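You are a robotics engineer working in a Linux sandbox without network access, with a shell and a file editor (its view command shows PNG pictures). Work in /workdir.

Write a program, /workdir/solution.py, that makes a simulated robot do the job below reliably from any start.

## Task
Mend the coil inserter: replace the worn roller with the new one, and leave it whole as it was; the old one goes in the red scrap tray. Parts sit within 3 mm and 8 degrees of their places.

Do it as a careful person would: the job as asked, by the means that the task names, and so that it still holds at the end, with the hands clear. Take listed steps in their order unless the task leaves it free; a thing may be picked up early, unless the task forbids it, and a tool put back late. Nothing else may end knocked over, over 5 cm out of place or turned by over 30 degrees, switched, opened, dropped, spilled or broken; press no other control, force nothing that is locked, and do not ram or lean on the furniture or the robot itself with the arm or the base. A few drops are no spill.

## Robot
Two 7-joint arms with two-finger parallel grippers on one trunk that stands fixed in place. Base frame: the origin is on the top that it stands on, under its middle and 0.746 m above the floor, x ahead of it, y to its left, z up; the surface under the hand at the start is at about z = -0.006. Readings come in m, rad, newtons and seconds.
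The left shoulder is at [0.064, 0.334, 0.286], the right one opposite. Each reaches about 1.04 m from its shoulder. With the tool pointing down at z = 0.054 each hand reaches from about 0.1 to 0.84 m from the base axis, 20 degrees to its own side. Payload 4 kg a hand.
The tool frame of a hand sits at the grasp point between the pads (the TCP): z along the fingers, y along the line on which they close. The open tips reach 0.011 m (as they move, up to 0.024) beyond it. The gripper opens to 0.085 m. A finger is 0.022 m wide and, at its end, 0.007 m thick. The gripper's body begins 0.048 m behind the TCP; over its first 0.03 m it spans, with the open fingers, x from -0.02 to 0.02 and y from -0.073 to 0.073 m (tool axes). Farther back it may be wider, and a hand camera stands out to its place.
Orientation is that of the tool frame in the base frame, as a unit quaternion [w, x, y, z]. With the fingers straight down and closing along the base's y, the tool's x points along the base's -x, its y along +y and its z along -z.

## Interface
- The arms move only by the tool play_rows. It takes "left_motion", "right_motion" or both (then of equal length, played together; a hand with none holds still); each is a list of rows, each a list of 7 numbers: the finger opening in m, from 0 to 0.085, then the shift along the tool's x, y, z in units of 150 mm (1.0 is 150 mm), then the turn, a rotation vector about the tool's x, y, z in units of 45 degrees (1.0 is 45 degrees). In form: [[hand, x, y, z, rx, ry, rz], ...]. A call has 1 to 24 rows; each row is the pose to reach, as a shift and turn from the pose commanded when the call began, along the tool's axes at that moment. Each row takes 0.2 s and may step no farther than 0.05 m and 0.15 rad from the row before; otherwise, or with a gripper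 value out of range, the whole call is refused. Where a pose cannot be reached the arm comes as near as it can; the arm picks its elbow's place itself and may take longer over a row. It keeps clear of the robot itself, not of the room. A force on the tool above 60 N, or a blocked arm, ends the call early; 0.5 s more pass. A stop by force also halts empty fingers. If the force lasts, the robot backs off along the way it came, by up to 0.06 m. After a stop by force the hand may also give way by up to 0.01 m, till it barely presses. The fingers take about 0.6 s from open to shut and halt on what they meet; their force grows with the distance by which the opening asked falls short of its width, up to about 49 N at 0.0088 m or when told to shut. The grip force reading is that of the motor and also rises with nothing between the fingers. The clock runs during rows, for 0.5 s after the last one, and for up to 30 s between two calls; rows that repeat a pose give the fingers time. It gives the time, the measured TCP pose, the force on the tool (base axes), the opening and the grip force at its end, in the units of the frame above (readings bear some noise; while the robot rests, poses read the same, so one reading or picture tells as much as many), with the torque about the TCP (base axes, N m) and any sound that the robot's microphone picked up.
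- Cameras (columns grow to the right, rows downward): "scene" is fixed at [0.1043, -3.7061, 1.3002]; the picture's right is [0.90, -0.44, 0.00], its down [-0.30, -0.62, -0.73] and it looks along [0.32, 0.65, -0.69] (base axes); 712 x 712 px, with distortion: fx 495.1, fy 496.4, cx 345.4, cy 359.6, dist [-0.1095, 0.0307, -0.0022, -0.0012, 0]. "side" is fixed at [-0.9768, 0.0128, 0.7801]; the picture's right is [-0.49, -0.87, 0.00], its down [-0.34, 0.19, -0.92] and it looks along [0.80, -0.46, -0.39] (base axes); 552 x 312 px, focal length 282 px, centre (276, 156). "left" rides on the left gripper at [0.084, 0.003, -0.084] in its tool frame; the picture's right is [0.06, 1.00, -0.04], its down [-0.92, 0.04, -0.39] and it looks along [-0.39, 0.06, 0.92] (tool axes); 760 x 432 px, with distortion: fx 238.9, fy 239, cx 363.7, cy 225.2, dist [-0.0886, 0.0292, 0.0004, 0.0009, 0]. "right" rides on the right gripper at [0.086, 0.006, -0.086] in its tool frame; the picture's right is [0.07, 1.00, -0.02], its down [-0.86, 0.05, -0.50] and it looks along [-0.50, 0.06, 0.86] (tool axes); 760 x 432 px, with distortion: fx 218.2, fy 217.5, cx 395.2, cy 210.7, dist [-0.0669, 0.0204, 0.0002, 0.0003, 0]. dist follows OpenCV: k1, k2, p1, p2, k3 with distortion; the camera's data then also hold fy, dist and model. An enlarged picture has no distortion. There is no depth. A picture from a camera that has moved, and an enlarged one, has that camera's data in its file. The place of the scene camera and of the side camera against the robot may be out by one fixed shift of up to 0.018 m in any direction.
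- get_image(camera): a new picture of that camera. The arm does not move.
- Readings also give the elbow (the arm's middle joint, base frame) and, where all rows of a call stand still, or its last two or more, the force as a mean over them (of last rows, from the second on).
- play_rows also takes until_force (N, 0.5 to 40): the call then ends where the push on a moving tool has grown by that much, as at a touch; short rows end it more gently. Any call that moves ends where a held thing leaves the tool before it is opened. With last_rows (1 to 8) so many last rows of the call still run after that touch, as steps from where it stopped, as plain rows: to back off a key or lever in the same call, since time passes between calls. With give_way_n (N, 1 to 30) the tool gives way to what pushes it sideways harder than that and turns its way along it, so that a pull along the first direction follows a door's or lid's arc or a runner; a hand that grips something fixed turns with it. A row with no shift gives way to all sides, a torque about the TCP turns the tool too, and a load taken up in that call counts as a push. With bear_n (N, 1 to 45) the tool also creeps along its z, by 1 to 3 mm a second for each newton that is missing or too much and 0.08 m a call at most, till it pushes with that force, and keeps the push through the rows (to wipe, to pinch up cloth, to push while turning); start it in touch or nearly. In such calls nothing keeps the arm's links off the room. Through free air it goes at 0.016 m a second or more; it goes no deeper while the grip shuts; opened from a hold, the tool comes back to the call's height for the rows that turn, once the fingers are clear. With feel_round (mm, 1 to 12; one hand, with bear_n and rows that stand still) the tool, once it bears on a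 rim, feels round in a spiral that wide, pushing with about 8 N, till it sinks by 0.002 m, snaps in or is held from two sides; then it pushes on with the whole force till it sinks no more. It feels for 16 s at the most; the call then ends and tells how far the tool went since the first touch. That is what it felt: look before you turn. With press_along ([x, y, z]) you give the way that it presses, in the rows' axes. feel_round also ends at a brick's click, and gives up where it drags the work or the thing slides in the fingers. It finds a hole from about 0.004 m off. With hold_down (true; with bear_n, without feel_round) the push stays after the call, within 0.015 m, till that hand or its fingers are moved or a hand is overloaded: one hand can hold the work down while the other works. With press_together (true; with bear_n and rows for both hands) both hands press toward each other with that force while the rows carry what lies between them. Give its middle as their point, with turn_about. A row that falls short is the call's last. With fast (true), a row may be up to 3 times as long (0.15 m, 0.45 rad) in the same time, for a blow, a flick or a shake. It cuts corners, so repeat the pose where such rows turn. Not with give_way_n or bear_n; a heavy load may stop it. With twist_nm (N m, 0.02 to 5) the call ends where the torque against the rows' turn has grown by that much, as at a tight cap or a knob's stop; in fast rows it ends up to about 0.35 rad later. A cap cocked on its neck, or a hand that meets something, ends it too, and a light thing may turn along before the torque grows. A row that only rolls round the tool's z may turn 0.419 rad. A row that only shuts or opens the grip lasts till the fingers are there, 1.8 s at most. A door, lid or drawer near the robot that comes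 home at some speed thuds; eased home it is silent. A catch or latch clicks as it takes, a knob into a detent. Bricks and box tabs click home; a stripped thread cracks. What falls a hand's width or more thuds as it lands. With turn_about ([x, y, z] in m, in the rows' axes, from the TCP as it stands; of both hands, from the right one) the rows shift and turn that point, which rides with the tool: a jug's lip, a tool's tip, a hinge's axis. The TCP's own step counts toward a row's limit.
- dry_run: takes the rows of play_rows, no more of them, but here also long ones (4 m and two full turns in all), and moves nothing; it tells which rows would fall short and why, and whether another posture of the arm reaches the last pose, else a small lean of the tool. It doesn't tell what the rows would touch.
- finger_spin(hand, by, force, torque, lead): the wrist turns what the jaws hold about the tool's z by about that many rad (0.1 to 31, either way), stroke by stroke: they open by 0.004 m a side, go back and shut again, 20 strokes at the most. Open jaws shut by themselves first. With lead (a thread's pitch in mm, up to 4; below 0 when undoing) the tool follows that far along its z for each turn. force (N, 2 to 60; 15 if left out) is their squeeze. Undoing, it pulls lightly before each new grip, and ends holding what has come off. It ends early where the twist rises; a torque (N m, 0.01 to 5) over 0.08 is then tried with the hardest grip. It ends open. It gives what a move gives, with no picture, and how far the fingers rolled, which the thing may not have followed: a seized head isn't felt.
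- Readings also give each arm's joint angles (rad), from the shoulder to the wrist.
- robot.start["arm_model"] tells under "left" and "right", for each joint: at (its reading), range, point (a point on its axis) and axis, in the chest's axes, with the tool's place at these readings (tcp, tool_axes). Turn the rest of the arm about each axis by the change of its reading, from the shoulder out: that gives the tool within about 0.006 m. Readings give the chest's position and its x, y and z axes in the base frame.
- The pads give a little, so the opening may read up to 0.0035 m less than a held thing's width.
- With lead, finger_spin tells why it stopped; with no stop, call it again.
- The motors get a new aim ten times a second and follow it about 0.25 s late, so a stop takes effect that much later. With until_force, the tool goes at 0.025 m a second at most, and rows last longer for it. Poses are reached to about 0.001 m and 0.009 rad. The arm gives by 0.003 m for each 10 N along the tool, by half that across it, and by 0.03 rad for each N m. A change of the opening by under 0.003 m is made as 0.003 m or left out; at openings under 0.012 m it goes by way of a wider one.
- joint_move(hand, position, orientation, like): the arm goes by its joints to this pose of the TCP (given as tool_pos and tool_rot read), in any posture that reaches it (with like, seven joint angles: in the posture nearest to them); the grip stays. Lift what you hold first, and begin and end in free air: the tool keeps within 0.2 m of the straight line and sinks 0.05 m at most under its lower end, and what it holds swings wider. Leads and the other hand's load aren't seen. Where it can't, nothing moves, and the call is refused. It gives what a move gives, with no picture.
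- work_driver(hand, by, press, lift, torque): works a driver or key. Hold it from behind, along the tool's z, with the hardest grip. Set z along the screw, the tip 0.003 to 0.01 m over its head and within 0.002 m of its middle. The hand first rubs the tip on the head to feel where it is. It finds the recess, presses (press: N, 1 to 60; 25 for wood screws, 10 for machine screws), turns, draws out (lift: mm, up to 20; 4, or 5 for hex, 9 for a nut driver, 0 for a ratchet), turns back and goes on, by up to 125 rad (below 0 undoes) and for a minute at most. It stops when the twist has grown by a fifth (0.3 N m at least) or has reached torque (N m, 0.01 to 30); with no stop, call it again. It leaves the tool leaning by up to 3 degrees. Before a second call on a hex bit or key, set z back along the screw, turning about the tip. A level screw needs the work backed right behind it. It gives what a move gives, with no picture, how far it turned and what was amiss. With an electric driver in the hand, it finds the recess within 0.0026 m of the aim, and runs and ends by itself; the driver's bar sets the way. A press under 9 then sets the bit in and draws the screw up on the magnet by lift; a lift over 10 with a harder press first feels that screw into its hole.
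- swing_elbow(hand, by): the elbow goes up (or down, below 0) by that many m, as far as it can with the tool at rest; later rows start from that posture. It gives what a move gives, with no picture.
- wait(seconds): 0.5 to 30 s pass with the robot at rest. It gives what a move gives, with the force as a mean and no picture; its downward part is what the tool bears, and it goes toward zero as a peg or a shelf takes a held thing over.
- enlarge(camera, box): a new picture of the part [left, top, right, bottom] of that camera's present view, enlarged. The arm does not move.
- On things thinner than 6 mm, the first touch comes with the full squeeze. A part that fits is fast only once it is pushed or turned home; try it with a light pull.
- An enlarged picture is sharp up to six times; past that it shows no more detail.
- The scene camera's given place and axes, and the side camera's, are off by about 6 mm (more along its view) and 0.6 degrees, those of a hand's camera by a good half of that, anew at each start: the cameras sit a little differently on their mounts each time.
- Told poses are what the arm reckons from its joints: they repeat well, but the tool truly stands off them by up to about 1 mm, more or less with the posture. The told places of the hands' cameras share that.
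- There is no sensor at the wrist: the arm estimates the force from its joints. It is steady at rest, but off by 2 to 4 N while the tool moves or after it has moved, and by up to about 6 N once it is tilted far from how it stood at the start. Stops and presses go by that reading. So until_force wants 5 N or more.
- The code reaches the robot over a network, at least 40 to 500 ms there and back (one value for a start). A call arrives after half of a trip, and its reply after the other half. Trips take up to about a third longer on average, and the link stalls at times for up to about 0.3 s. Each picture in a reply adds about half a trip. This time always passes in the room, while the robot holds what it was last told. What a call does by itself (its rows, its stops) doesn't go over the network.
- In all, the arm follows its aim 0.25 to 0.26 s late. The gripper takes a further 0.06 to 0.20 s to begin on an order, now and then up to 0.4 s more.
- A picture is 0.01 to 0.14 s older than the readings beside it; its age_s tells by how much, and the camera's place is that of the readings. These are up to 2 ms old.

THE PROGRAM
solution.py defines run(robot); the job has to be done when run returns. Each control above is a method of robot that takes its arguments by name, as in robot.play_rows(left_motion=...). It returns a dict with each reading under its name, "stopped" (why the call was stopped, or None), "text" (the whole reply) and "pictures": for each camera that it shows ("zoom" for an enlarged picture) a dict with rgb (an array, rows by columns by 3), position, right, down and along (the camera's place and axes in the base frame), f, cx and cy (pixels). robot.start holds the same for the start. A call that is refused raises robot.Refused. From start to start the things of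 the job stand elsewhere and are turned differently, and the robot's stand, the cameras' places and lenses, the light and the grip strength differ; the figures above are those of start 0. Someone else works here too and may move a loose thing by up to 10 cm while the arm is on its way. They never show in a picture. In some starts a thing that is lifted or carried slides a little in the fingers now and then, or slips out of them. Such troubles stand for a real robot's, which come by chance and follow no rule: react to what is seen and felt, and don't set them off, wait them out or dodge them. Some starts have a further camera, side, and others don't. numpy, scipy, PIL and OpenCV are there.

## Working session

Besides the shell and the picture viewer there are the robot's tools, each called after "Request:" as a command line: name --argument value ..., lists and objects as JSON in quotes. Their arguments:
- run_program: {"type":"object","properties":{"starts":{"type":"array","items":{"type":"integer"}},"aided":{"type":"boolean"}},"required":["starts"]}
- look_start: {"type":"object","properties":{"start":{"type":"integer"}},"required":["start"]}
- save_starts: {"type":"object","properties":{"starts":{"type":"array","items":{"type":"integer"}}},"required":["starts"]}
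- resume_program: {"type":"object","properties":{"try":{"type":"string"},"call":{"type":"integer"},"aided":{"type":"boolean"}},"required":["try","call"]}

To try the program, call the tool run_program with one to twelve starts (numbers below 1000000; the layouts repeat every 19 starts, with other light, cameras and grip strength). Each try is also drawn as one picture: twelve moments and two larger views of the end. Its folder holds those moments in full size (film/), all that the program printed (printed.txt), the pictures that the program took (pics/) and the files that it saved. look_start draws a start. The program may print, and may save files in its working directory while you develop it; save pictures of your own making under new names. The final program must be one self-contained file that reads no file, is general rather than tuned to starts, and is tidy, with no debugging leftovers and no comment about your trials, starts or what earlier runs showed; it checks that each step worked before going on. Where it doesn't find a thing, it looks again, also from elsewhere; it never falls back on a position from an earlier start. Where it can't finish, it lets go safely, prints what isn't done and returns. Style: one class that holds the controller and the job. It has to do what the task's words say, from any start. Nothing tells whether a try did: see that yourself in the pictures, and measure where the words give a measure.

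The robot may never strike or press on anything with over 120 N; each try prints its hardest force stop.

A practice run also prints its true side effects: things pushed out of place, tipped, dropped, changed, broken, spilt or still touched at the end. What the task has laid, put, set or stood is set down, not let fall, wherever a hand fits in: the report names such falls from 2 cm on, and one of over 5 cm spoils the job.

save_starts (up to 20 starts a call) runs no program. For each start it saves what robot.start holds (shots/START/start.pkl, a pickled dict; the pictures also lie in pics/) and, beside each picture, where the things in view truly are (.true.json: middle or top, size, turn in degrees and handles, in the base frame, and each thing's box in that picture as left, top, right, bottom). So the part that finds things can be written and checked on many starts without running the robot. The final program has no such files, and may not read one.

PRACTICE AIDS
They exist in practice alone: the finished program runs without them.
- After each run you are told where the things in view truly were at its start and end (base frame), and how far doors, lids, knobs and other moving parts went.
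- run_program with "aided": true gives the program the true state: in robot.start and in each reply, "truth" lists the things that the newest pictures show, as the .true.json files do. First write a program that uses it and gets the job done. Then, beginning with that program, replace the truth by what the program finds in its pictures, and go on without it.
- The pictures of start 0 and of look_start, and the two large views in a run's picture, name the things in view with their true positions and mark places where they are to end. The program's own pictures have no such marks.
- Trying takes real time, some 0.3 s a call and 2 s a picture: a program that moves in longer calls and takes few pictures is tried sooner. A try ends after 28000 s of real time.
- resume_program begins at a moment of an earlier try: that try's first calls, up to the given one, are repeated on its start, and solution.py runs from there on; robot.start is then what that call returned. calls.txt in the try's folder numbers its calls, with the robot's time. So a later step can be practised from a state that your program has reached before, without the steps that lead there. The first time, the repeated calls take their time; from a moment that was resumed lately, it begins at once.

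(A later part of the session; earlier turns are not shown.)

```bash
cd /workdir; cat dev/head.py | sed -n 1,330p
```

```text
"""Replace the worn roller of the coil inserter.

The two bearing clips are pulled and stood on the bench, the worn roller is laid in the red
tray, the new one is lowered into the bearings and the clips are pressed home again. Things
are located by fitting their outlines to the edges in the hand cameras' pictures.

Lengths are in metres and angles in radians; poses are 4 x 4 matrices in the base frame.
"""
import functools
import itertools
from types import SimpleNamespace

import cv2
import numpy as np
from numpy.lib.stride_tricks import sliding_window_view
from numpy.linalg import inv, norm
from scipy.ndimage import maximum_filter1d, uniform_filter1d
from scipy.spatial.transform import Rotation

OPEN = 0.085                    # widest finger opening
FINGER_PLAY = 0.009             # by how much the fingers open wider than what they take
WRIST_REACH = (0.252, 0.73)     # usable distances from shoulder to wrist
SURVEY_HEIGHT = 0.37            # tool height that clears the leaflets
SEARCH_HEIGHT = 0.23            # tool height for a closer look at the bench
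CLEAR_HEIGHT = 0.165            # tool height that clears the inserter
CLUTTER_HEIGHT = 0.032          # the small things on the bench are no taller
TOUCH = 6                       # N, felt as contact
LIFT = 20                       # N, the hardest pull on a loose part
HARDEST_PUSH = 50               # N, on a clip
GIVE = 0.0004                   # m per N, by which the pushing hand gives way sideways
REGRASP = 3                     # awkwardness of setting a part down and taking it anew
UPRIGHT = 0.99                  # cosine of the most that an upright clip leans
GOOD_FIT = 0.6                  # share of an outline that has to lie on edges
FOUND_FIT = 0.72                # share that tells a thing from others that look like it
SURE_FIT = 0.88                 # share that makes a further search needless
PLAN_STEP = 0.002               # pixel size of pictures redrawn as seen from above
CHART_STEP = 0.001              # cell size and width of the map of heights
CHART_SIZE = 1600
STENCIL_STEP = 0.0014           # pixel size and width of the clip's stencils
STENCIL_SIZE = 38
TRIES = 10


# ---------------------------------------------------------------------------- poses

def frame(shift=(0, 0, 0), turn=(0, 0, 0)):
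    pose = np.eye(4)
    pose[:3, :3] = Rotation.from_rotvec(turn).as_matrix()
    pose[:3, 3] = shift
    return pose


def apply(pose, points):
    return np.asarray(points) @ pose[:3, :3].T + pose[:3, 3]


def raised(pose, height):
    return frame((0, 0, height)) @ pose


def heading(pose):
    return np.arctan2(pose[1, 0], pose[0, 0])


def distance(a, b):
    return norm(a[:3, 3] - b[:3, 3])


def angle(a, b):
    return np.arccos(np.clip((np.sum(a[:3, :3] * b[:3, :3]) - 1) / 2, -1, 1))


def facing(direction, along=(1, 0, 0)):
    """Axes with z in the given direction and x as near as can be to along."""
    z = direction / norm(direction)
    y = np.cross(z, along) / norm(np.cross(z, along))
    return np.c_[np.cross(y, z), y, z]


def square_frame(centre, along, upward):
    """The pose with x in the given direction and z as near as can be to upward."""
    pose = frame(centre)
    pose[:3, :3] = facing(np.cross(along, np.cross(upward, along)), along)
    return pose


def sighted_at(eye, point, height):
    """The place at that height on the line of sight from the eye through the point."""
    return eye + (point - eye) * (height - eye[2]) / (point[2] - eye[2])


def in_line(eye, pose, other):
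    """Whether two poses appear at the same place from the eye."""
    return norm(sighted_at(eye, pose[:3, 3], other[2, 3]) - other[:3, 3]) < 0.012


FINGERS_DOWN = frame(turn=(0, np.pi, 0))
HALF_TURN = frame(turn=(0, 0, np.pi))


def hand_pose(position, yaw, roll=0.0, pitch=0.0):
    """A tool pose with the fingers down, leaning by roll and by pitch about the closing line."""
    turn = Rotation.from_euler("ZXY", (yaw, roll, pitch)).as_rotvec()
    return frame(position, turn) @ FINGERS_DOWN


def hand_angles(pose):
    return Rotation.from_matrix((pose @ FINGERS_DOWN)[:3, :3]).as_euler("ZXY")


# ---------------------------------------------------------------------------- shapes
# A shape is a list of convex solids, each with the way it stands out from its background.
# The inserter and its parts share one scale, which is measured. Its frame sits in the middle
# of the roller, with x along the roller and y toward the motor housing.

def block(size, centre=(0, 0, 0), radius=0.0):
    """Points that span a box, with its edges rounded to the radius."""
    signs = np.array(list(itertools.product((-1, 1), repeat=3)))
    if not radius:
        return signs * np.array(size) / 2 + centre
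    octant = np.array([k for k in itertools.product(range(4), repeat=3) if sum(k) == 3])
    corner = np.array(size) / 2 - radius + radius * octant / norm(octant, axis=1)[:, None]
    return (signs[:, None] * corner).reshape(-1, 3) + centre


def rod(start, end, radius, chamfer):
    """Points that span a chamfered cylinder along x."""
    rings = ((start, radius - chamfer), (start + chamfer, radius),
             (end - chamfer, radius), (end, radius - chamfer))
    return np.array([(x, r * np.cos(a), r * np.sin(a))
                     for x, r in rings for a in np.arange(32) * np.pi / 16])


def basin(size, radius, draft):
    """Points that span a box with round corners, narrower at the bottom by the draft."""
    x, y, z = np.array(size) / 2 - (radius, radius, 0)
    return np.array([(i * (x + r * np.cos(a)), j * (y + r * np.sin(a)), height)
                     for r, height in ((radius, z), (radius - draft, -z))
                     for a in np.arange(5) * np.pi / 8 for i in (-1, 1) for j in (-1, 1)])


AXLE_HEIGHT = 0.066
DECK_HEIGHT = 0.038
ROLLER_RADIUS = 0.018
WALL_LINE = 0.3                 # the wall stands at least this far behind the roller
LEAFLET_LINE = 0.2              # what appears farther back than this is printed on a leaflet
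CLIP_RANGE = 0.3                # how far from its last place a clip is sought
BODY = [block((0.22, 0.11, DECK_HEIGHT), (0, 0.02, -0.047)),
        block((0.21, 0.029, 0.056), (0, 0.0595, 0))]
BEARINGS = [block((0.023, 0.036, 0.046), (x, 0, -0.005)) for x in (-0.0885, 0.0885)]
# The room to leave behind the inserter, for the leaning leaflets and for the wall.
BACKDROP = [block((3, 1, 0), (0, y + 0.5, top - AXLE_HEIGHT)) for y, top in
            ((0.13, 0.05), (0.145, 0.1), (0.16, 0.15), (0.18, 0.21), (0.2, 0.29), (WALL_LINE, 1))]
CLIP_SEATS = ((-0.085, 0, 0.026), (0.085, 0, 0.026))
CAP = block((0.0158, 0.0355, 0.0158), radius=0.002)
TONGUE = np.r_[block((0.0138, 0.0097, 0.012), (0, 0, -0.011)),
               block((0.0138, 0.0067, 0), (0, 0, -0.0198))]
CLIP = [(CAP, "dark"), (TONGUE, "dark")]
SHADED_CLIP = [(CAP, "any"), (TONGUE, "any")]
SHAFTS = [(rod(x, x + 0.0218, 0.0049, 0.0003), "any") for x in (-0.0948, 0.073)]
DRUM = rod(-0.075, 0.075, ROLLER_RADIUS, 0.0018)
WORN_ROLLER = [(DRUM, "any")] + SHAFTS
NEW_ROLLER = [(DRUM, "warm")] + SHAFTS
VENTS = [(block((0.003, 0.019, 0), (0.0014 + 0.01 * k, 0.0595, 0.0287)), "dark")
         for k in range(-6, 7)]
PRONGS = [block((0.016, 0.0108, 0), (0, y, -0.008)) for y in (-0.0126, 0.0126)]
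TRAY_SIZE = np.array((0.238, 0.091, 0.028))
TRAY_FLOOR = 0.004
TRAY = [(basin(TRAY_SIZE, 0.009, 0.005), "warm")]
TRAY_WALLS = [block(size, side * (TRAY_SIZE - size) / 2) for side in (-1, 1)
              for size in (TRAY_SIZE * (0.02, 1, 1), TRAY_SIZE * (1, 0.05, 1))]
# How a clip lies on a level top: on its tongue, side, corner, end or back; and how it may be
# propped up elsewhere.
CLIP_RESTS = np.radians(((0, 0, 0), (0, 90, 0), (41, 0, 0), (90, 0, 0), (0, 180, 0)))
CLIP_SLANTS = np.radians([(tilt * np.cos(way), tilt * np.sin(way), 0)
                          for tilt, count in ((25, 3), (55, 5), (90, 6), (125, 5), (155, 3))
                          for way in (np.arange(count) + 0.5) * np.pi / count])
# Tool poses on a clip: on its ends or on its sides, and from every eighth of a turn about them.
CLIP_HOLDS = [hand_pose((0, 0, 0), yaw, 0, pitch) @ frame((0, 0, -0.022))
              for yaw in np.arange(4) * np.pi / 2 for pitch in np.arange(8) * np.pi / 4]


def fingertip(opening):
    """How far the tips reach beyond the grasp point; they swing on links 57 mm long."""
    return np.sqrt(0.057 ** 2 - (opening / 2 - 0.005) ** 2) - 0.0322


def pad_shape(opening):
    """The rubber pads and the light edges of their backing plates, in the tool frame."""
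    tip, shape = fingertip(opening), []
    edge = [(0.006 + 0.005 * np.cos(a), tip - 0.005 + 0.005 * np.sin(a))
            for a in np.linspace(0, np.pi / 2, 7)] + [(0.011, tip - 0.0375)]
    for side in (-1, 1):
        face, joint, back = side * (opening / 2 + np.array((0.0003, 0.0018, 0.0068)))
        rubber = [(s * x, y, z) for x, z in edge for s in (-1, 1) for y in (face, joint)]
        plate = [(x, y, z) for x, z in edge if x > 0.009 for y in (joint, back)]
        shape += [(np.array(rubber), "dark"), (np.array(plate), "any")]
    return shape


def gripper_solids(opening):
    """Palm, fingers and finger links, in the tool frame."""
    tip, half = fingertip(opening), opening / 2
    solids = [block((0.08, 0.08, 0.02), (0, 0, -0.08))]
    for side in (-1, 1):
        solids.append(np.concatenate(
            [block((0.024, thick, 0), (0, side * (half + thick / 2), tip - back))
             for back, thick in ((0, 0.008), (0.012, 0.009), (0.022, 0.013), (0.04, 0.016))]))
        solids.append(np.r_[block((0.04, 0.026, 0.012), (0, side * (half + 0.014), tip - 0.042)),
                            block((0.04, 0.066, 0.01), (0, side * 0.04, -0.075))])
    return solids


@functools.cache
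def hand_points(opening):
    """Points on the gripper, its camera and the wrist, which have to stay off the things below."""
    gripper = np.concatenate(gripper_solids(opening))
    camera = [block((0, 0.06, 0.03), (x, 0, -0.095)) for x in (0.062, 0.075, 0.089, 0.102)]
    wrist = [block((0.12, 0.08, 0), (-0.01, 0, -z / 100)) for z in range(12, 34, 3)]
    body = np.concatenate(camera + wrist)
    points = np.r_[np.linspace(gripper, gripper * (-1, 1, 1), 3).reshape(-1, 3),
                   np.linspace(body, body * (1, -1, 1), 5).reshape(-1, 3)]
    return np.unique(points, axis=0)


def chart_cells(points):
    return np.round(points[:, :2] / CHART_STEP + CHART_SIZE / 2).astype(np.int32)


# ---------------------------------------------------------------------------- outline fitting

def camera_view(picture):
    """A picture with its gradients, its camera and, as covers, the solids that hide part of it."""
    image = cv2.GaussianBlur(np.asarray(picture["rgb"], np.float32), (0, 0), 0.9)
    return SimpleNamespace(
        image=image, dx=cv2.Sobel(image, -1, 1, 0) / 8, dy=cv2.Sobel(image, -1, 0, 1) / 8,
        eye=np.array(picture["position"]),
        axes=np.c_[picture["right"], picture["down"], picture["along"]],
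        focal=np.array((picture["f"], picture.get("fy", picture["f"]))),
        centre=np.array((picture["cx"], picture["cy"])) - 0.5,
        dist=picture.get("dist", np.zeros(5)), extent=np.array(image.shape[1::-1]), covers=[])


def pinhole(view, points):
    local = (points - view.eye) @ view.axes
    return local[:, :2] / np.maximum(local[:, 2:], 1e-3)


def project(view, points):
    x, y = np.clip(pinhole(view, points), -4, 4).T
    k1, k2, p1, p2, k3 = view.dist
    r = x * x + y * y
    gain = 1 + r * (k1 + r * (k2 + r * k3))
    return np.c_[x * gain + 2 * p1 * x * y + p2 * (r + 2 * x * x),
                 y * gain + 2 * p2 * x * y + p1 * (r + 2 * y * y)] * view.focal + view.centre


def in_picture(view, pixels, border=3):
    return ((pixels > border) & (pixels < view.extent - 1 - border)).all(axis=-1)


def sample(image, pixels):
    return cv2.remap(image, pixels.astype(np.float32), None, cv2.INTER_LINEAR)


def silhouette(view, solid):
    """The outline of a convex solid: corner indices, corners, side lengths and side normals."""
    flat = (pinhole(view, solid) * view.focal).astype(np.float32)
    order = cv2.convexHull(flat, returnPoints=False).ravel()
    sides = np.roll(flat[order], -1, axis=0) - flat[order]
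    lengths = norm(sides, axis=1) + 1e-9
    return order, flat[order], lengths, sides[:, ::-1] * (1, -1) / lengths[:, None]


def outside(view, points, hull):
    """By how many pixels the points appear outside a silhouette."""
    _, corners, _, normals = hull
    return ((pinhole(view, points) * view.focal) @ normals.T - (corners * normals).sum(1)).max(1)


def outline(view, solids, count=260):
    """Evenly spread marks on the visible outline of the solids, its share and its length.

    A mark is its solid's number, two vertex numbers and its place between these vertices.
    """
    hulls = [silhouette(view, solid) for solid in solids]
    spacing = max(1.5, sum(hull[2].sum() for hull in hulls) / count)
    marks, base = [], 0
    for number, (order, _, lengths, _) in enumerate(hulls):
        run = np.r_[0, np.cumsum(lengths)]
        along = np.arange((0.1 + 0.618 * number) % 1 * spacing, run[-1], spacing)
        side = np.searchsorted(run, along) - 1
        marks.append(np.c_[np.full(len(side), number), base + order[side],
                           base + np.roll(order, -1)[side], (along - run[side]) / lengths[side]])
        base += len(solids[number])
    marks = np.concatenate(marks)
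    points = mark_points(marks, np.concatenate(solids))
    for number, hull in enumerate(hulls):
        keep = (marks[:, 0] == number) | (outside(view, points, hull) > -1)
        marks, points = marks[keep], points[keep]
    seen = in_picture(view, project(view, points))
    for cover in view.covers:
        seen &= outside(view, points, silhouette(view, cover)) > 2
    length = np.sum((points[seen] - view.eye) @ view.axes[:, 2]) * spacing / view.focal[0]
    return marks[seen], seen.sum() / max(len(seen), 1), length


def mark_points(marks, vertices, nudge=0.0):
    first, second = vertices[marks[:, 1].astype(int)], vertices[marks[:, 2].astype(int)]
    return first + (marks[:, 3:] + nudge) * (second - first)


def edge_profiles(view, pixels, normals, tones, reach):
    """Edge strength along each normal, counting only edges that suit the mark's tone."""
    line = pixels[:, None] + np.arange(-reach, reach + 1)[:, None] * normals[:, None]
    dx, dy = sample(view.dx, line), sample(view.dy, line)
    nx, ny = normals.T[:, :, None, None]
    across, along = dx * nx + dy * ny, dy * nx - dx * ny
    vivid = 2 * np.eye(3) - 1 / 3
    strength = (norm(across @ vivid, axis=2) - norm(along @ vivid, axis=2)) / np.sqrt(3)
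    for tone, mix in (("dark", np.ones(3) / 3), ("warm", np.array((-0.7, 0.45, 0.25)))):
        rows = tones == tone
        strength[rows] = across[rows] @ mix - np.abs(along[rows] @ mix)
    return np.maximum(strength, 0)


def edge_peaks(profiles):
    """The weight of each edge in the profiles and its exact offset from their middle."""
    before, after = np.roll(profiles, 1, axis=1), np.roll(profiles, -1, axis=1)
    peak = (profiles >= maximum_filter1d(profiles, 5, axis=1)) & (profiles > 1)
```

```bash
cd /workdir; cat dev/story.sh dev/ln.sh dev/after.sh; dev/story.sh 025_start120 | tail -50 | cut -c1-230
```

```text
#!/bin/bash
grep -nE "TRUTH|PRINT|close_on/fingers|close_on/lower.*TOUCH|bring_down/lower|joint_move|drag_clear/lower" runs/$1/log.txt | sed -E 's/ [a-z_\/]*\/(close_on|bring_down|drag_clear)/ \1/; s/ +/ /g; s/ F \[.*\] w/ w/; s/ g[0-9]+ j3,7.*//; s/bearing //; s/Trying again: //; s/\[ /[/g; s/ [0-9]+s / /' | cut -c1-100 | tail -n +${2:-6} | head -${3:-200}
#!/bin/bash
sed -n "$2" runs/$1/log.txt | sed -E 's/(refit_clip|pull_clip|scrap_worn_roller|fit_new_roller|stand_clip|park_clip|clear_clip|insert)\///g; s/ +/ /g; s/bearing //; s/moved \[[^]]*\] //; s/\[ /[/g; s/hand out of reach, approached as far as the arm can//; s/fit_part //' | if [ -z "$Q" ]; then sed -E 's/j3,7 [-0-9.]+ [-0-9.]+( dq [-0-9.,]+)?//'; else cat; fi | cut -c1-${W:-150}
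#!/bin/bash
# after.sh RUN PATTERN N [NTH]: log lines after the NTH match, fits of the search thinned out
n=$(grep -nE "$2" runs/$1/log.txt | sed -n ${4:-1}p | cut -d: -f1)
tail -n +$((n-${B:-1})) runs/$1/log.txt | python3 -c "
import sys,re
best=None
for l in list(sys.stdin)+['']:
    m=re.match(r' +fit \d+ pic (\d+) (?:match|fit_part) .* sup ([\d.]+)',l)
    if best and (not m or m[1]!=best[0]): print(best[2],end=''); best=None
    if m:
        if not best or float(m[2])>best[1]: best=(m[1],float(m[2]),l)
    else: print(l,end='')
" 2>/dev/null | sed -E 's/(refit_clip|pull_clip|scrap_worn_roller|fit_new_roller|get_ready|stand_clip|insert)\///g; s/j3,7 [-0-9.]+ [-0-9.]+( dq [-0-9.,]+)?//; s/ +/ /g; s/bearing clip/clip/; s/ roller//; s/moved \[[^]]*\] //; s/\[ /[/g' | head -$3 | cut -c1-${W:-150}
124:37 close_on/fingers r [0.3308, 0.0214, 0.1066] [-87 0 0] w 0.0344
127:PRINT FORCED DROP clip 1 9
129:PRINT the clip has slipped out of the fingers
132: TRUTH clip [0.196, 0.068, 0.012] 64.0 0
175:55 close_on/fingers l [0.3412, -0.1403, 0.1044] [93 0 0] w 0.0344
178:PRINT FORCED DROP clip 2 6
180:PRINT the clip has slipped out of the fingers
223:70 close_on/fingers l [0.3362, -0.0607, 0.0777] [93 0 0] w 0.0344
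227:PRINT FORCED DROP worn roller 9 11
229:PRINT the worn roller has slipped out of the fingers
346:102 close_on/fingers r [0.4001, 0.1942, 0.032] [-23 12 0] w 0.0335
358:PRINT FORCED DROP new roller 5 20
360:PRINT the new roller has slipped out of the fingers
399:118 close_on/fingers r [0.4016, 0.1972, 0.0324] [-24 0 0] w 0.0341
420:125 bring_down/lower r [0.3354, -0.0608, 0.0788] [-87 0 -1] w 0.0341
435:134 close_on/fingers r [0.1953, 0.0672, 0.0366] [-116 0 0] w 0.0344
440:PRINT FORCED DROP clip 4 9
442:PRINT the clip has slipped out of the fingers
485:152 close_on/fingers r [0.2427, 0.0436, 0.0355] [-11 0 -16] w 0.0152
492:159 bring_down/lower r [0.1498, 0.1486, 0.0385] [-41 0 22] w 0.0152
501:168 close_on/fingers r [0.1444, 0.1529, 0.0371] [-132 0 0] w 0.0344
508:175 bring_down/lower r [0.3306, 0.0204, 0.1076] [-86 0 -1] w 0.0344
529:197 close_on/fingers r [0.1358, -0.0408, 0.0247] [-107 0 -45] w 0.0344
530: TRUTH new roller [0.335, -0.06, 0.062] -87.0 11
532: TRUTH worn roller [0.272, -0.239, 0.02] -8.0 161
541:205 bring_down/lower r [0.1832, 0.1145, 0.024] [3 0 45] w 0.0344
545: TRUTH clip [0.17, 0.114, 0.006] -176.0 90
548: TRUTH clip [0.331, 0.021, 0.081] 94.0 0
553:216 close_on/fingers r [0.144, 0.1102, 0.0243] [3 0 -45] w 0.0344
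562:223 bring_down/lower r [0.2579, 0.1817, 0.0398] [-41 0 41] w 0.0344
566: TRUTH clip [0.245, 0.193, 0.012] 139.0 0
572:232 close_on/fingers r [0.2447, 0.1913, 0.0369] [-41 0 0] w 0.0344
582:239 bring_down/lower r [0.3407, -0.1412, 0.1072] [-86 0 0] w 0.0344
586: TRUTH clip [0.341, -0.141, 0.082] 94.0 0
599:PRINT the clip is not where it was
1975:PRINT Stopped: the clip is nowhere to be seen. Not done: refit the second clip
```

```bash
cd /workdir; W=200 dev/ln.sh 025_start120 "575,612p"; ls runs/025_start120 | head; tail -5 runs/025_start120/printed.txt | cut -c1-200
```

```text
234 411s take/lift/rise r [0.2444, 0.1916, 0.0611] [-41 0 0] F [-1 1 -3] w 0.0344 g42  
235 416s carry/travel r [0.3402, -0.1409, 0.1554] [-86 0 -1] F [1 2 -2] w 0.0344 g42  
 INHAND clip [0.2 -0.1 25.4] 94.0 1
 fit 393 pic 78 sight_machine machine sup 0.97 vis 0.91 [0.3354 -0.0601 0.0618] 0.0deg ERR [-0.6 -0.1 -0.2]
 INHAND clip [0.2 -0.1 25.4] 94.0 1
 fit 394 pic 79 clip sup 0.89 vis 1.00 [0.3395 -0.1408 0.1357] 0.2deg ERR [-0.5 0.2 0. ]
238 418s bring_down/travel r [0.341, -0.1424, 0.1239] [-87 0 0] F [-2 0 0] w 0.0344 g41  
239 420s bring_down/lower r [0.3407, -0.1412, 0.1072] [-86 0 0] F [-1 2 0] w 0.0344 g42  {'stopped': 'TOUCH'}
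240 422s release/fingers r [0.3406, -0.1415, 0.1071] [-86 0 0] F [-1 2 -1] w 0.0431 g0  
241 423s release/rise r [0.3405, -0.1421, 0.1376] [-86 0 0] F [0 0 -2] w 0.0431 g0  
242 424s release/rise r [0.3408, -0.1414, 0.1877] [-86 0 0] F [-4 0 -2] w 0.0601 g0  
 TRUTH clip [0.341, -0.141, 0.082] 94.0 0
 fit 395 pic 80 clip sup 0.63 vis 1.00 [0.3402 -0.1403 0.0902] 1.1deg ERR [-0.8 0.6 2.5]
244 426s press_home/fingers r [0.3408, -0.1416, 0.1873] [-86 0 0] F [-4 0 -2] w 0.0 g31  
245 428s press_home/travel r [0.3395, -0.1414, 0.1306] [-87 0 0] F [0 2 0] w 0.0 g31  
246 430s press_home/lower r [0.3397, -0.1414, 0.1187] [-87 0 0] F [-1 0 1] w 0.0 g32  {'stopped': 'TOUCH'}
247 431s press_home r [0.3399, -0.1414, 0.1186] [-86 0 0] F [-2 1 9] w 0.0 g32  
248 432s press_home r [0.3399, -0.1412, 0.1184] [-87 0 0] F [-3 -1 19] w 0.0 g32  
249 433s press_home r [0.3397, -0.1415, 0.1183] [-87 0 0] F [-2 0 26] w 0.0 g32  
250 434s press_home r [0.3393, -0.1414, 0.1173] [-86 0 0] F [-4 2 34] w 0.0 g31  {'heard': 'snap'}
251 436s press_home r [0.3396, -0.1414, 0.1182] [-87 0 0] F [-2 2 -2] w 0.0 g31  
252 438s press_home/rise r [0.3407, -0.1412, 0.1382] [-87 0 0] F [-1 0 -3] w 0.0 g32  
253 439s press_home/rise r [0.3401, -0.1416, 0.1886] [-87 0 0] F [1 0 -1] w 0.0605 g0  
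 fit 396 pic 81 clip sup 0.51 vis 1.00 [0.3401 -0.1402 0.0888] 0.8deg ERR [-0.9 -0.3 2.1]
PRINT Trying again: the clip is not where it was
255 440s back_off/rise r [0.3401, -0.1416, 0.189] [-87 0 0] F [1 0 -2] w 0.0605 g0  
256 442s locate/hover/travel r [0.3399, -0.1407, 0.23] [-90 0 0] F [0 1 -1] w 0.0853 g0  
 fit 397 pic 83 clip sup 0.50 vis 1.00 [0.4653 -0.1179 0.0875] 2.0deg ERR [130. 22.1 6.6]
 fit 398 pic 83 clip sup 0.57 vis 1.00 [0.5029 -0.1418 0.0207] 12.8deg ERR [162.2 -0.5 -54.7]
 fit 399 pic 83 clip sup 0.58 vis 1.00 [0.5027 -0.1417 0.0211] 12.7deg ERR [162. -0.4 -54.3]
 fit 400 pic 83 clip sup 0.60 vis 1.00 [0.5068 -0.1439 0.0135] 9.7deg ERR [170. -4.9 -71.2]
 fit 401 pic 83 clip sup 0.52 vis 1.00 [0.4639 -0.1143 0.102 ] 10.3deg ERR [122. 25.2 26.6]
 fit 402 pic 83 clip sup 0.52 vis 1.00 [0.4629 -0.114 0.103 ] 9.3deg ERR [121.1 25.6 27.6]
 fit 403 pic 83 clip sup 0.57 vis 1.00 [0.5084 -0.1435 0.0114] 9.2deg ERR [167.3 -4.3 -75.2]
 fit 404 pic 83 clip sup 0.59 vis 1.00 [0.507 -0.1429 0.0136] 10.4deg ERR [166.3 -3.8 -73.1]
 fit 405 pic 83 clip sup 0.61 vis 1.00 [0.5058 -0.144 0.0153] 17.4deg ERR [169.3 -3.5 -69.1]
 fit 406 pic 83 clip sup 0.48 vis 1.00 [0.47 -0.1288 0.0693] 13.1deg ERR [134.6 10.9 -11.1]
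 fit 407 pic 83 clip sup 0.54 vis 1.00 [0.4531 -0.108 0.1247] 5.5deg ERR [108.4 32.3 39.4]
calls.txt
film
film.png
log.txt
p001.jpg
p002.jpg
p003.jpg
p004.jpg
p005.jpg
p006.jpg
Stopped: the bearing clip is nowhere to  refit the second clip
```

```bash
cd /workdir; python3 dev/ov.py 2 runs/025_start120 395 396 p81
```

```text
(no output)
```

View /workdir/pics/v1.png

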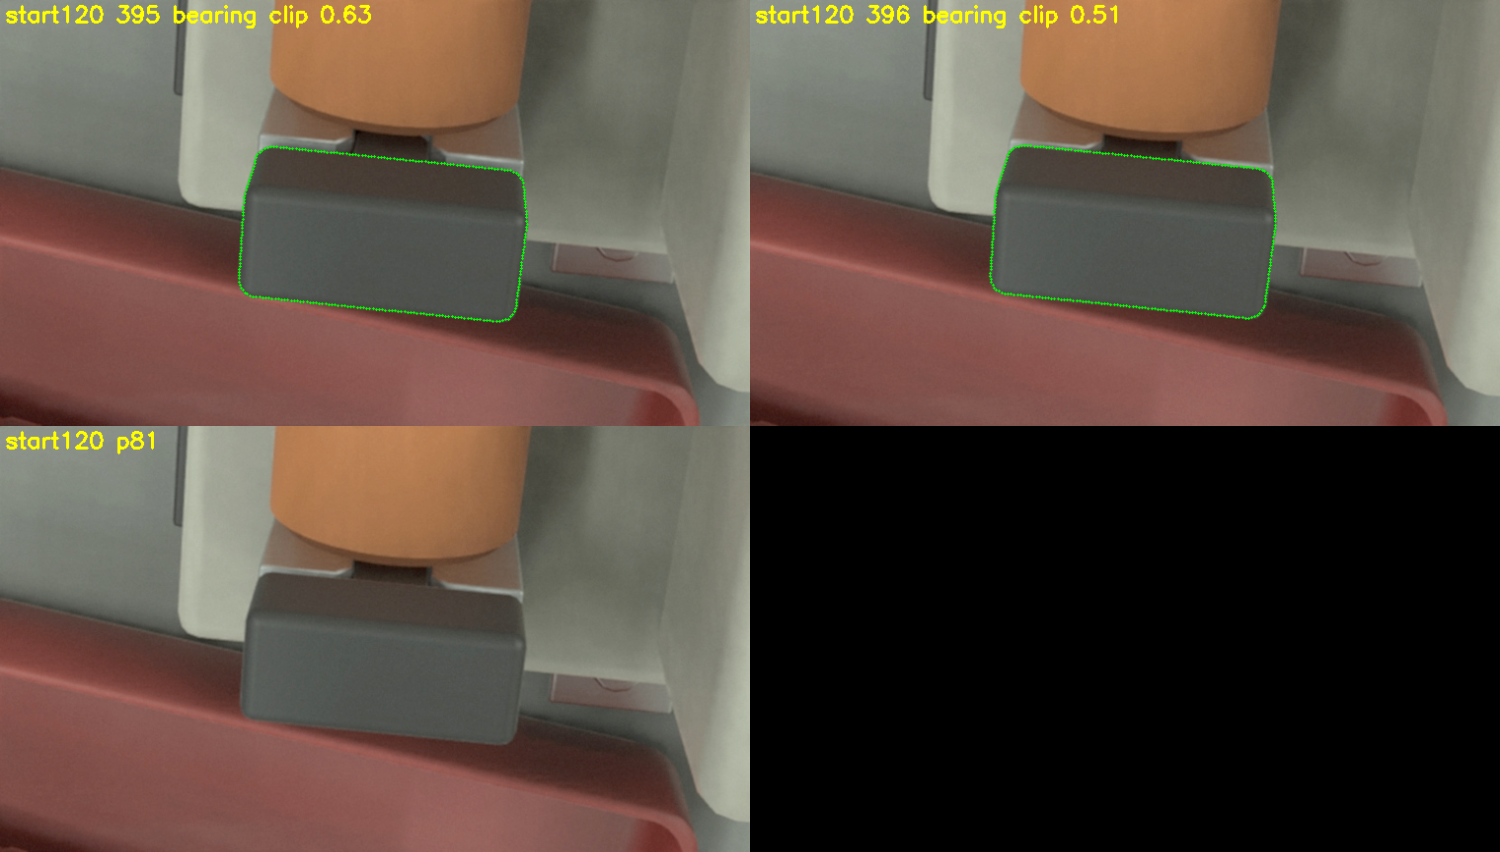

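```bash
cd /workdir; cat dev/head.py | sed -n 330,587p
```

```text
    peak = (profiles >= maximum_filter1d(profiles, 5, axis=1)) & (profiles > 1)
    fraction = (after - before) / (2 * np.maximum(2 * profiles - before - after, 1e-6))
    offsets = np.arange(profiles.shape[1]) - profiles.shape[1] // 2 + np.clip(fraction, -0.5, 0.5)
    return peak * profiles / (profiles + 2.5), offsets


def best_step(weights, slopes):
    """The step within the unit box that puts most marks on edges, sought from coarse to fine."""
    random = np.random.default_rng(0)
    count, size = slopes.shape
    steps, cell = random.uniform(-1, 1, (8000, size)), 2 / 8000 ** (1 / size)
    reach, pixels = weights.shape[1] // 2, np.sqrt(np.mean(np.sum(slopes ** 2, axis=1)))
    while True:
        width = 2 * int(0.25 * cell * pixels) + 3
        spread = uniform_filter1d(maximum_filter1d(weights, width, axis=1), width, axis=1)
        at = np.clip(steps @ slopes.T + reach + 0.5, 0, 2 * reach).astype(int)
        score = spread[np.arange(count), at].mean(axis=1) - 0.02 * np.mean(steps ** 2, axis=1)
        steps = steps[np.argsort(-score)[:80]]
        if cell * pixels < 1.5:
            return steps[0]
        near = np.repeat(steps, 30, axis=0)
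        steps = np.r_[steps, np.clip(near + random.normal(0, cell / 2.5, near.shape), -1, 1)]
        cell /= 1.7


def polish(step, weights, offsets, slopes, slack):
    """Refine a step by robust least squares; also give the share of marks that are on edges."""
    rows = np.arange(len(slopes))
    for width in (2 * slack, 1.5 * slack, slack, slack):
        misses = offsets - (slopes @ step)[:, None]
        trust = weights * np.exp(-(misses / width[:, None]) ** 2)
        nearest = trust.argmax(axis=1)
        trust, miss = trust[rows, nearest], misses[rows, nearest]
        normal = slopes.T @ (slopes * trust[:, None]) + 4 * np.eye(len(step))
        step = step + np.linalg.solve(normal, slopes.T @ (trust * miss) - 4 * step)
    return step, np.mean((np.abs(miss) < slack) * np.minimum(weights[rows, nearest] / 0.45, 1))


def fit(views, shape, pose, size, shift, turn, grow=(), axes=None):
    """Fit a shape to the views' edges.

    It may shift and turn by as much as given, along its own axes or the given ones, and its
    size may change by each row of grow. The result holds its pose and size, the share and the
    length of its outline that are visible and, as support, the share of that which lies on edges.
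    """
    to_own = np.eye(3) if axes is None else axes.T @ pose[:3, :3]
    freedom = np.zeros((6 + len(grow), 9))
    freedom[:3, :3], freedom[3:6, 3:6] = np.diag(shift) @ to_own, np.diag(turn) @ to_own
    freedom[6:, 6:] = np.reshape(grow, (-1, 3))
    freedom = freedom[freedom.any(axis=1)]
    points = np.concatenate([solid for solid, _ in shape])
    cuts = np.cumsum([len(solid) for solid, _ in shape])[:-1]
    tones = np.array([tone for _, tone in shape])

    def placed(change):
        return apply(pose @ frame(change[:3], change[3:6]), points * size * (1 + change[6:]))

    change = np.zeros(9)
    for moves in (freedom, freedom / 4):
        vertices = placed(change)
        outlines, shares, lengths = zip(*(outline(one, np.split(vertices, cuts)) for one in views))
        if min(len(marks) for marks in outlines) < 20:
            return SimpleNamespace(pose=pose, size=size, support=0.0, visible=0.0, length=0.0)
        slopes, slack, probes = [], [], []
        for view, marks in zip(views, outlines):
            spots = mark_points(marks, vertices)
            pixels = project(view, spots)
            sides = project(view, mark_points(marks, vertices, 0.01)) - pixels
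            normals = sides[:, ::-1] * (1, -1) / (norm(sides, axis=1)[:, None] + 1e-12)
            moved = [project(view, mark_points(marks, placed(change + m / 10))) for m in moves]
            slopes.append(10 * ((moved - pixels) * normals).sum(axis=2).T)
            slack.append(np.maximum(1.3, 0.0004 * view.focal[0] / norm(spots - view.eye, axis=1)))
            probes.append((view, pixels, normals, tones[marks[:, 0].astype(int)]))
        slopes = np.concatenate(slopes)
        reach = int(min(np.abs(slopes).sum(axis=1).max(), 200)) + 5
        weights, offsets = edge_peaks(np.concatenate([edge_profiles(*p, reach) for p in probes]))
        step, support = polish(best_step(weights, slopes), weights, offsets, slopes,
                               np.concatenate(slack))
        change = change + step @ moves
    return SimpleNamespace(pose=pose @ frame(change[:3], change[3:6]),
                           size=size * (1 + change[6:]), support=support,
                           visible=min(shares), length=sum(lengths))


def evidence(found):
    """How much of the picture a fit explains."""
    return max(found.support - 0.35, 0.001) * found.length


# ---------------------------------------------------------------------------- searching

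def plan_view(view, centre, radius):
    """The picture redrawn on the level plane through centre: image, validity and points."""
    ticks = np.arange(-radius, radius + PLAN_STEP / 2, PLAN_STEP)
    grid = np.stack(np.meshgrid(ticks, ticks, 0), axis=-1)[:, :, 0] + centre
    pixels = project(view, grid.reshape(-1, 3)).reshape(len(ticks), -1, 2)
    valid = in_picture(view, pixels)
    for cover in view.covers:
        valid[valid] = outside(view, grid[valid], silhouette(view, cover)) > 2
    return sample(view.image, pixels) + 4, valid, grid


def patch(image, length, width, x=0.0, y=0.0):
    """At each pixel of a plan view, the mean over a rectangle that lies at x, y from it."""
    size = [2 * int(side / PLAN_STEP / 2) + 1 for side in (length, width)]
    return np.roll(cv2.blur(image, size), (-round(y / PLAN_STEP), -round(x / PLAN_STEP)), (0, 1))


def darkness(image):
    return -np.log(image.max(axis=-1) / 150)


def dullness(image):
    return darkness(image) + image.min(axis=-1) / image.max(axis=-1)


def orangeness(image):
    red, green, blue = np.moveaxis(image, -1, 0)
    return np.minimum(red - green, 2 * (green - blue)) / (red / 2 + 100)


def redness(image):
    red, green, blue = np.moveaxis(image, -1, 0)
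    return (red - green - np.abs(green - blue)) / red


def bar_score(length, width, slack):
    """A detector for a bar along x with an edge on all four sides, each within slack."""
    band = 2 * round(slack / PLAN_STEP) + 1

    def score(image):
        dy, dx = np.gradient(image)
        unit, edges = np.hypot(dx, dy) + 0.02, []
        for side in (-1, 1):
            flank = patch((-side * dy - np.abs(dx) / 2) / unit, 0.7 * length, 0, y=side * width / 2)
            end = patch((-side * dx - np.abs(dy) / 2) / unit, 0, 0.6 * width, x=side * length / 2)
            edges += [cv2.dilate(flank, np.ones((band, 1))), cv2.dilate(end, np.ones((1, band)))]
        return np.mean(edges, axis=0) + np.minimum(edges[0], edges[2])
    return score


def vent_score(image):
    """A detector for the row of vent slots along x."""
    phase = 2 * np.pi * np.arange(image.shape[1]) * PLAN_STEP / 0.01
    detail = image - patch(image, 0.01, 0)
    ripple = np.hypot(*(patch(detail * wave(phase), 0.04, 0.014) for wave in (np.cos, np.sin)))
    row = np.min([patch(ripple, 0, 0, x) for x in (-0.044, 0, 0.044)], axis=0)
    return row - np.mean([patch(ripple, 0.08, 0, y=y) for y in (-0.02, 0.02)], axis=0)


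def groove_score(image):
    """A detector for a row of grooves along x, 10 mm apart."""
    phase = 2 * np.pi * np.arange(image.shape[1]) * PLAN_STEP / 0.01
    detail = image - patch(image, 0.01, 0)
    detail /= patch(np.abs(detail), 0.01, 0) + 0.005
    ripple = np.hypot(*(patch(detail * wave(phase), 0.04, 0.014) for wave in (np.cos, np.sin)))
    row = np.min([patch(ripple, 0, 0, x) for x in (-0.04, 0, 0.04)], axis=0)
    middle, *sides = (patch(ripple, 0.08, 0, y=y) for y in (0, -0.03, 0.03))
    return row + middle - np.mean(sides, axis=0)


def scan(view, centre, radius, tint, score, count):
    """The strongest responses of a detector around centre, each with its level pose."""
    image, valid, grid = plan_view(view, centre, radius)
    if not valid.any():
        return []
    tinted = tint(image)
    tinted = np.where(valid, tinted, np.median(tinted[valid])).astype(np.float32)
    degrees, scores = np.arange(0, 180, 4), []
    for degree in degrees:
        turn = cv2.getRotationMatrix2D(((len(grid) - 1) / 2,) * 2, float(degree), 1)
        turned = cv2.warpAffine(tinted, turn, valid.shape, borderMode=cv2.BORDER_REPLICATE)
        scores.append(cv2.warpAffine(score(turned).astype(np.float32), turn, valid.shape,
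                                     flags=cv2.INTER_LINEAR | cv2.WARP_INVERSE_MAP))
    yaws = np.radians(degrees)[np.argmax(scores, axis=0)]
    best = np.max(scores, axis=0) * valid * (norm(grid - centre, axis=2) < radius - 0.04)
    found = []
    while len(found) < count and best.max() > 0:
        at = np.unravel_index(best.argmax(), best.shape)
        found.append((best[at], frame(grid[at], (0, 0, yaws[at]))))
        best[norm(grid - grid[at], axis=2) < 0.035] = 0
    return found


def edge_features(slope):
    """Complex slopes as channels: their direction with and without its sign."""
    unsigned = slope ** 2 / (np.abs(slope) + 1e-9)
    return np.array((slope.real, slope.imag, unsigned.real, unsigned.imag), np.float32)


def slope_of(image):
    down, right = np.gradient(image)
    return right + 1j * down


def clip_stencil(turn):
    """The edges that a clip, so turned, shows when it is seen along z."""
    mask = np.zeros((4 * STENCIL_SIZE,) * 2, np.float32)
    for solid, _ in CLIP:
        flat = 4 * (solid @ turn[:2].T / STENCIL_STEP + STENCIL_SIZE / 2)
        cv2.fillConvexPoly(mask, cv2.convexHull(flat.astype(np.int32)), 1)
    slope = slope_of(cv2.resize(mask, (STENCIL_SIZE,) * 2, interpolation=cv2.INTER_AREA))
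    return edge_features(slope).ravel() / np.sqrt(np.abs(slope).sum())


def edge_windows(view, centre, across, margin):
    """The view's edges in windows of a stencil's size, shifted round centre by up to margin."""
    width = STENCIL_SIZE + 2 * margin
    ticks = (np.arange(3 * width) + 0.5) / 3 - width / 2
    grid = centre + np.stack(np.meshgrid(ticks, ticks), axis=-1).reshape(-1, 2) @ across
    image = darkness(sample(view.image, project(view, grid).reshape(len(ticks), -1, 2)) + 4)
    soft = slope_of(cv2.resize(image, (width, width), interpolation=cv2.INTER_AREA))
    fine = slope_of(image)
    crest = np.maximum(np.abs(fine) - cv2.blur(np.abs(fine), (7, 7)), 0)
    sharp = edge_features(np.exp(1j * np.angle(fine)) * crest / (crest + 0.005))[2:]
    sharp = sharp.reshape(2, width, 3, width, 3).mean(axis=(2, 4))
    edges = np.r_[edge_features(soft / (np.abs(soft) + 0.02))[:2],
                  sharp / (norm(sharp, axis=0) + 0.1)]
    windows = sliding_window_view(edges, (STENCIL_SIZE,) * 2, (1, 2))
    return np.moveaxis(windows, 0, 2).reshape((2 * margin + 1) ** 2, -1)


def clip_guesses(view, centres, scale, tilts):
    """The poses of a clip that best explain the view at centres on one line of sight."""
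    axes, margin, guesses = facing(centres[0] - view.eye), 8, []
    across = axes[:, :2].T * STENCIL_STEP * scale
    yaws = Rotation.from_rotvec(np.radians([(0, 0, yaw) for yaw in range(0, 360, 10)]))
    turns = np.concatenate([(yaws * Rotation.from_rotvec(tilt)).as_matrix() for tilt in tilts])
    stencils = np.array([clip_stencil(axes.T @ turn) for turn in turns])
    for centre in centres:
        merits = stencils @ edge_windows(view, centre, across, margin).T
        for number in np.argsort(-merits.max(axis=1))[:6]:
            row, column = divmod(merits[number].argmax(), 2 * margin + 1)
            pose = frame(centre + np.array((column - margin, row - margin)) @ across)
            pose[:3, :3] = turns[number]
            guesses.append((merits[number].max(), pose))
    return sorted(guesses, key=lambda guess: -guess[0])[:12]


def roller_guesses(view, centres, along):
    """Poses of a roller that appears at the centres in that direction, level or tilted."""
    return [square_frame(centre, along, view.eye - centre) @ frame(turn=(0, tilt, 0))
            for centre in centres for tilt in (0, -0.3, 0.3, -0.6, 0.6)]


def grooved(view, pose, size):
    """How plainly a drum at that pose shows the worn roller's grooves, from 0 to 1."""
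    pose = square_frame(pose[:3, 3], pose[:3, 0], view.eye - pose[:3, 3])
    around, along = np.meshgrid(np.linspace(-0.6, 0.6, 15), np.arange(-65, 65) / 1000)
    points = np.dstack((along, ROLLER_RADIUS * np.sin(around), ROLLER_RADIUS * np.cos(around)))
    pixels = project(view, apply(pose, points.reshape(-1, 3) * size))
    profile = darkness(sample(view.image, pixels.reshape(*along.shape, 2)) + 4).mean(axis=1)
    ripples = np.fft.rfft((profile - uniform_filter1d(profile, 10))[10:-10].reshape(-1, 10))[:, 1]
    return abs(np.mean(ripples / (np.abs(ripples) + 0.005)))


# ---------------------------------------------------------------------------- the job
```

```bash
cd /workdir; cat dev/ov.py; cat dev/wrap.py; ls runs/025_start120 | grep -v jpg; ls dev
```

```text
import sys,pickle; sys.path.insert(0,'/workdir/dev')
from main import *
def getview(R,d):
    v=SimpleNamespace(**d); im=cv2.imread(f'{R}/p%03d.jpg'%v.n)[...,::-1]; v.raw=im.copy()
    v.image=cv2.GaussianBlur(im.astype(np.float32),(0,0),.9); v.dx=cv2.Sobel(v.image,-1,1,0)/8; v.dy=cv2.Sobel(v.image,-1,0,1)/8; return v
def overlay(v,shape,pose,size,im=None,col=(0,255,0)):
    im=(255*(v.raw/255.)**.7).astype(np.uint8) if im is None else im
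    S=[apply(pose,s*size) for s,_ in shape]; m,*_=outline(v,S)
    for p in project(v,mark_points(m,np.concatenate(S))): cv2.circle(im,tuple(int(round(x)) for x in p),1,col,-1)
    return im
def sheet(ims,cols=2,W=760,out='/workdir/pics/v1.png'):
    L=[cv2.resize(i,(W,W*432//760),interpolation=cv2.INTER_AREA) for i in ims]; L+=[L[0]*0]*(-len(L)%cols)
    cv2.imwrite(out,np.vstack([np.hstack(L[k:k+cols]) for k in range(0,len(L),cols)])[...,::-1])
if __name__=='__main__':
    ims=[]
    for a in sys.argv[2:]:
        if '/' in a: R=a; rec,views=pickle.load(open(R+'/rec.pkl','rb')); continue
        if a[0]=='p':
            v=getview(R,views[int(a[1:])]['view']); im=(255*(v.raw/255.)**.7).astype(np.uint8); t=a
        else:
            r=rec[int(a)-1]; v=getview(R,r['views'][-1]); im=overlay(v,r['shape'],r['res']['pose'],r['res']['size']); t='%s %s %.2f'%(a,r['name'],r['res']['support'])
        cv2.putText(im,R.split('_')[-1]+' '+t,(5,22),0,.75,(255,255,0),2); ims.append(im)
    c=int(sys.argv[1]); sheet(ims,c,min(760,1500//c))


# ---- development logging only
import builtins as _b, pickle as _pk, sys as _sys, time as _time, traceback as _tb
np.set_printoptions(precision=4, suppress=True, linewidth=220)
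_LOG = open('log.txt', 'w')
_G = SimpleNamespace(n=0, calls=0, truth=None, job=None, seen={}, fits=0)
def _log(*a): _b.print(*a, file=_LOG, flush=True)
def print(*a):
    _log('PRINT', *a)
    if not str(a[0]).startswith('Trying'): _b.print(*[str(x)[:40] for x in a])
def _stack():
    f = _sys._getframe(2); s = []
    while f:
        if f.f_code.co_name in RollerChange.__dict__ and f.f_code.co_name not in ('run', 'persist', 'drive'): s.append(f.f_code.co_name)
        f = f.f_back
    return '/'.join(s[::-1])
class _Proxy:
    def __init__(s, r): s._r = r; s.start = r.start; s.Refused = r.Refused
    def __getattr__(s, name):
        fn = getattr(s._r, name)
        def call(**kw):
            r = fn(**kw)
            if name != 'dry_run': _G.calls += 1
            if name in ('get_image', 'enlarge'):
                _G.n += 1; _G.truth = r.get('truth')
                for t in _G.truth or []:
                    if t['name'] in ('new roller', 'worn roller', 'bearing clip', 'red scrap tray'):
                        k = (tuple(np.round(np.array(t['centre']) / .004)), round(t['yaw'] / 4))
                        L = _G.seen.setdefault(t['name'], [])
                        if _G.job.load and norm(t['centre'] - _G.job.tool()[:3, 3]) < .045:
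                            _log('      INHAND', t['name'], (apply(inv(_G.job.tool()), t['centre']) * 1e3).round(1), t['yaw'], t['tilt'])
                        elif not any(norm(np.subtract(t['centre'], c)) < .003 for c in L[-3:]):
                            L.append(t['centre']); _log('      TRUTH', t['name'], t['centre'], t['yaw'], t['tilt'])
            elif 'time' in r:
                h = _G.job.arm.name
                _G.heard = r.get('heard')
                ex = {k: v for k, v in r.items() if not k.startswith(('left_', 'right_', 'chest', 'left joints', 'right joints', 'stopped ')) and k not in ('text', 'time', 'truth', 'pictures', 'stops so far') and v}
                if 'as was asked' in (ex.get('stopped') or ''): ex['stopped'] = 'TOUCH'
                if name == 'swing_elbow': ex = {}
                q = r[h + '_joint angles']
                T = frame(r[h + '_tool_pos'], Rotation.from_quat(np.roll(r[h + '_tool_rot'], -1)).as_rotvec())
                _log(_G.calls, '%.0fs' % r['time'], _stack(), '' if name == 'play_rows' else name, h[0], r[h + '_tool_pos'], np.degrees(hand_angles(T)).round().astype(int), 'F', np.round(r[h + '_wrist_force']).astype(int), 'w', r[h + '_gripper_width'], 'g%.0f' % r[h + '_finger_force'], 'j3,7 %.1f %.1f' % (q[2], q[6]), 'dq', ','.join('%.1f' % x for x in q - _G.job.posture(_G.job.arm, T).joints), ex or '')
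            return r
        return call
_fit = fit
def fit(views, shape, pose, size, shift, turn, *a, **k):
    t0 = _time.time(); r = _fit(views, shape, pose, size, shift, turn, *a, **k); job = _G.job
    name = 'bearing clip' if shape[0][0] is CAP else 'red scrap tray' if shape is TRAY else 'new roller' if shape[0] is NEW_ROLLER[0] else 'worn roller' if shape[0] is WORN_ROLLER[0] else 'machine' if len(shape) > 10 else 'pads'
    err = ''
    c = [np.array(t['centre']) for t in (_G.truth or []) if t['name'] == name] if name != 'machine' else _G.mach
    if c:
        p = apply(r.pose, (0, 0, -.006 * job.scale if name == 'bearing clip' else 0))
        err = 'ERR %s' % (min((p - x for x in c), key=norm) * 1e3).round(1)
    _G.fits += 1
    if name == 'worn roller': err += ' g%.2f' % grooved(views[0], r.pose, size)
    _log('    fit', _G.fits, 'pic', _G.n, _stack().split('/')[-1], name, 'sup %.2f vis %.2f' % (r.support, r.visible), r.pose[:3, 3], 'moved', ((r.pose - pose)[:3, 3] * 1e3).round(1), '%.1fdeg' % np.degrees(angle(r.pose, pose)), 'size %.3f %.3f' % tuple(r.size[:2]) if (r.size != size).any() else '', err)
    _G.rec.append(dict(n=_G.fits, name=name, where=_stack(), views=[{**{x: y for x, y in vars(v).items() if x not in ('image', 'dx', 'dy')}} for v in views], shape=shape, pose=pose, size=size, args=(shift, turn, *a), kw=k, res=vars(r), truth=_G.truth))
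    return r
_cv = camera_view
def camera_view(picture):
    v = _cv(picture)
    if _G.job is not None:
        v.n = _G.n; cv2.imwrite('p%03d.jpg' % _G.n, np.asarray(picture['rgb'])[..., ::-1], [cv2.IMWRITE_JPEG_QUALITY, 97, cv2.IMWRITE_JPEG_SAMPLING_FACTOR, cv2.IMWRITE_JPEG_SAMPLING_FACTOR_444])
    return v
_lk = RollerChange.look
def _look(self, *a, **k):
    v = _lk(self, *a, **k)
    _G.views[_G.n] = dict(view={x: y for x, y in vars(v).items() if x not in ('image', 'dx', 'dy')}, truth=_G.truth, where=_stack(), tool=self.tool(), machine=self.machine, scale=self.scale, bench=self.bench)
    return v
RollerChange.look = _look
def run(robot):
    _G.rec = []; _G.views = {}
    _G.mach = [np.array(t['centre']) for t in robot.start.get('truth') or [] if t['name'] == 'worn roller']
    _G.job = RollerChange(_Proxy(robot))
    try: _hook(_G.job) if '_hook' in globals() else _G.job.run()
    except Exception: _log(_tb.format_exc()); raise
    finally:
        _pk.dump((_G.rec, _G.views), open('rec.pkl', 'wb')); _log('cpu', _time.process_time())
calls.txt
film
film.png
log.txt
pics
printed.txt
rec.pkl
solution.py
after.sh
ba.py
ba2.py
delta1.npy
delta1b.npy
deltas.pkl
drop.py
e1.py
e2.py
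e3.py
e4.py
ed.py
g1.py
g2.py
g3.py
g4.py
g5.py
geo.py
head.py
job.py
lg.sh
lib.py
lib2.py
list.py
list2.py
ln.sh
main.py
main_v1.py
main_v2.py
main_v3.py
main_v4.py
main_v5.py
main_v6.py
mk.sh
mkd.sh
mont.py
o1.py
off.py
ov.py
s2.sh
show.py
sm.sh
story.sh
t1.py
t10.py
t11.py
t12.py
t2.py
t3.py
t4.py
t5.py
t6.py
t7.py
t8.py
t9.py
truth.py
u1.py
u2.py
u3.py
u4.py
u5.py
u6.py
u7.py
u8.py
v1.py
v2.py
v3.py
w1.py
w2.py
w3.py
w4.py
w5.py
w6.py
wrap.py
```

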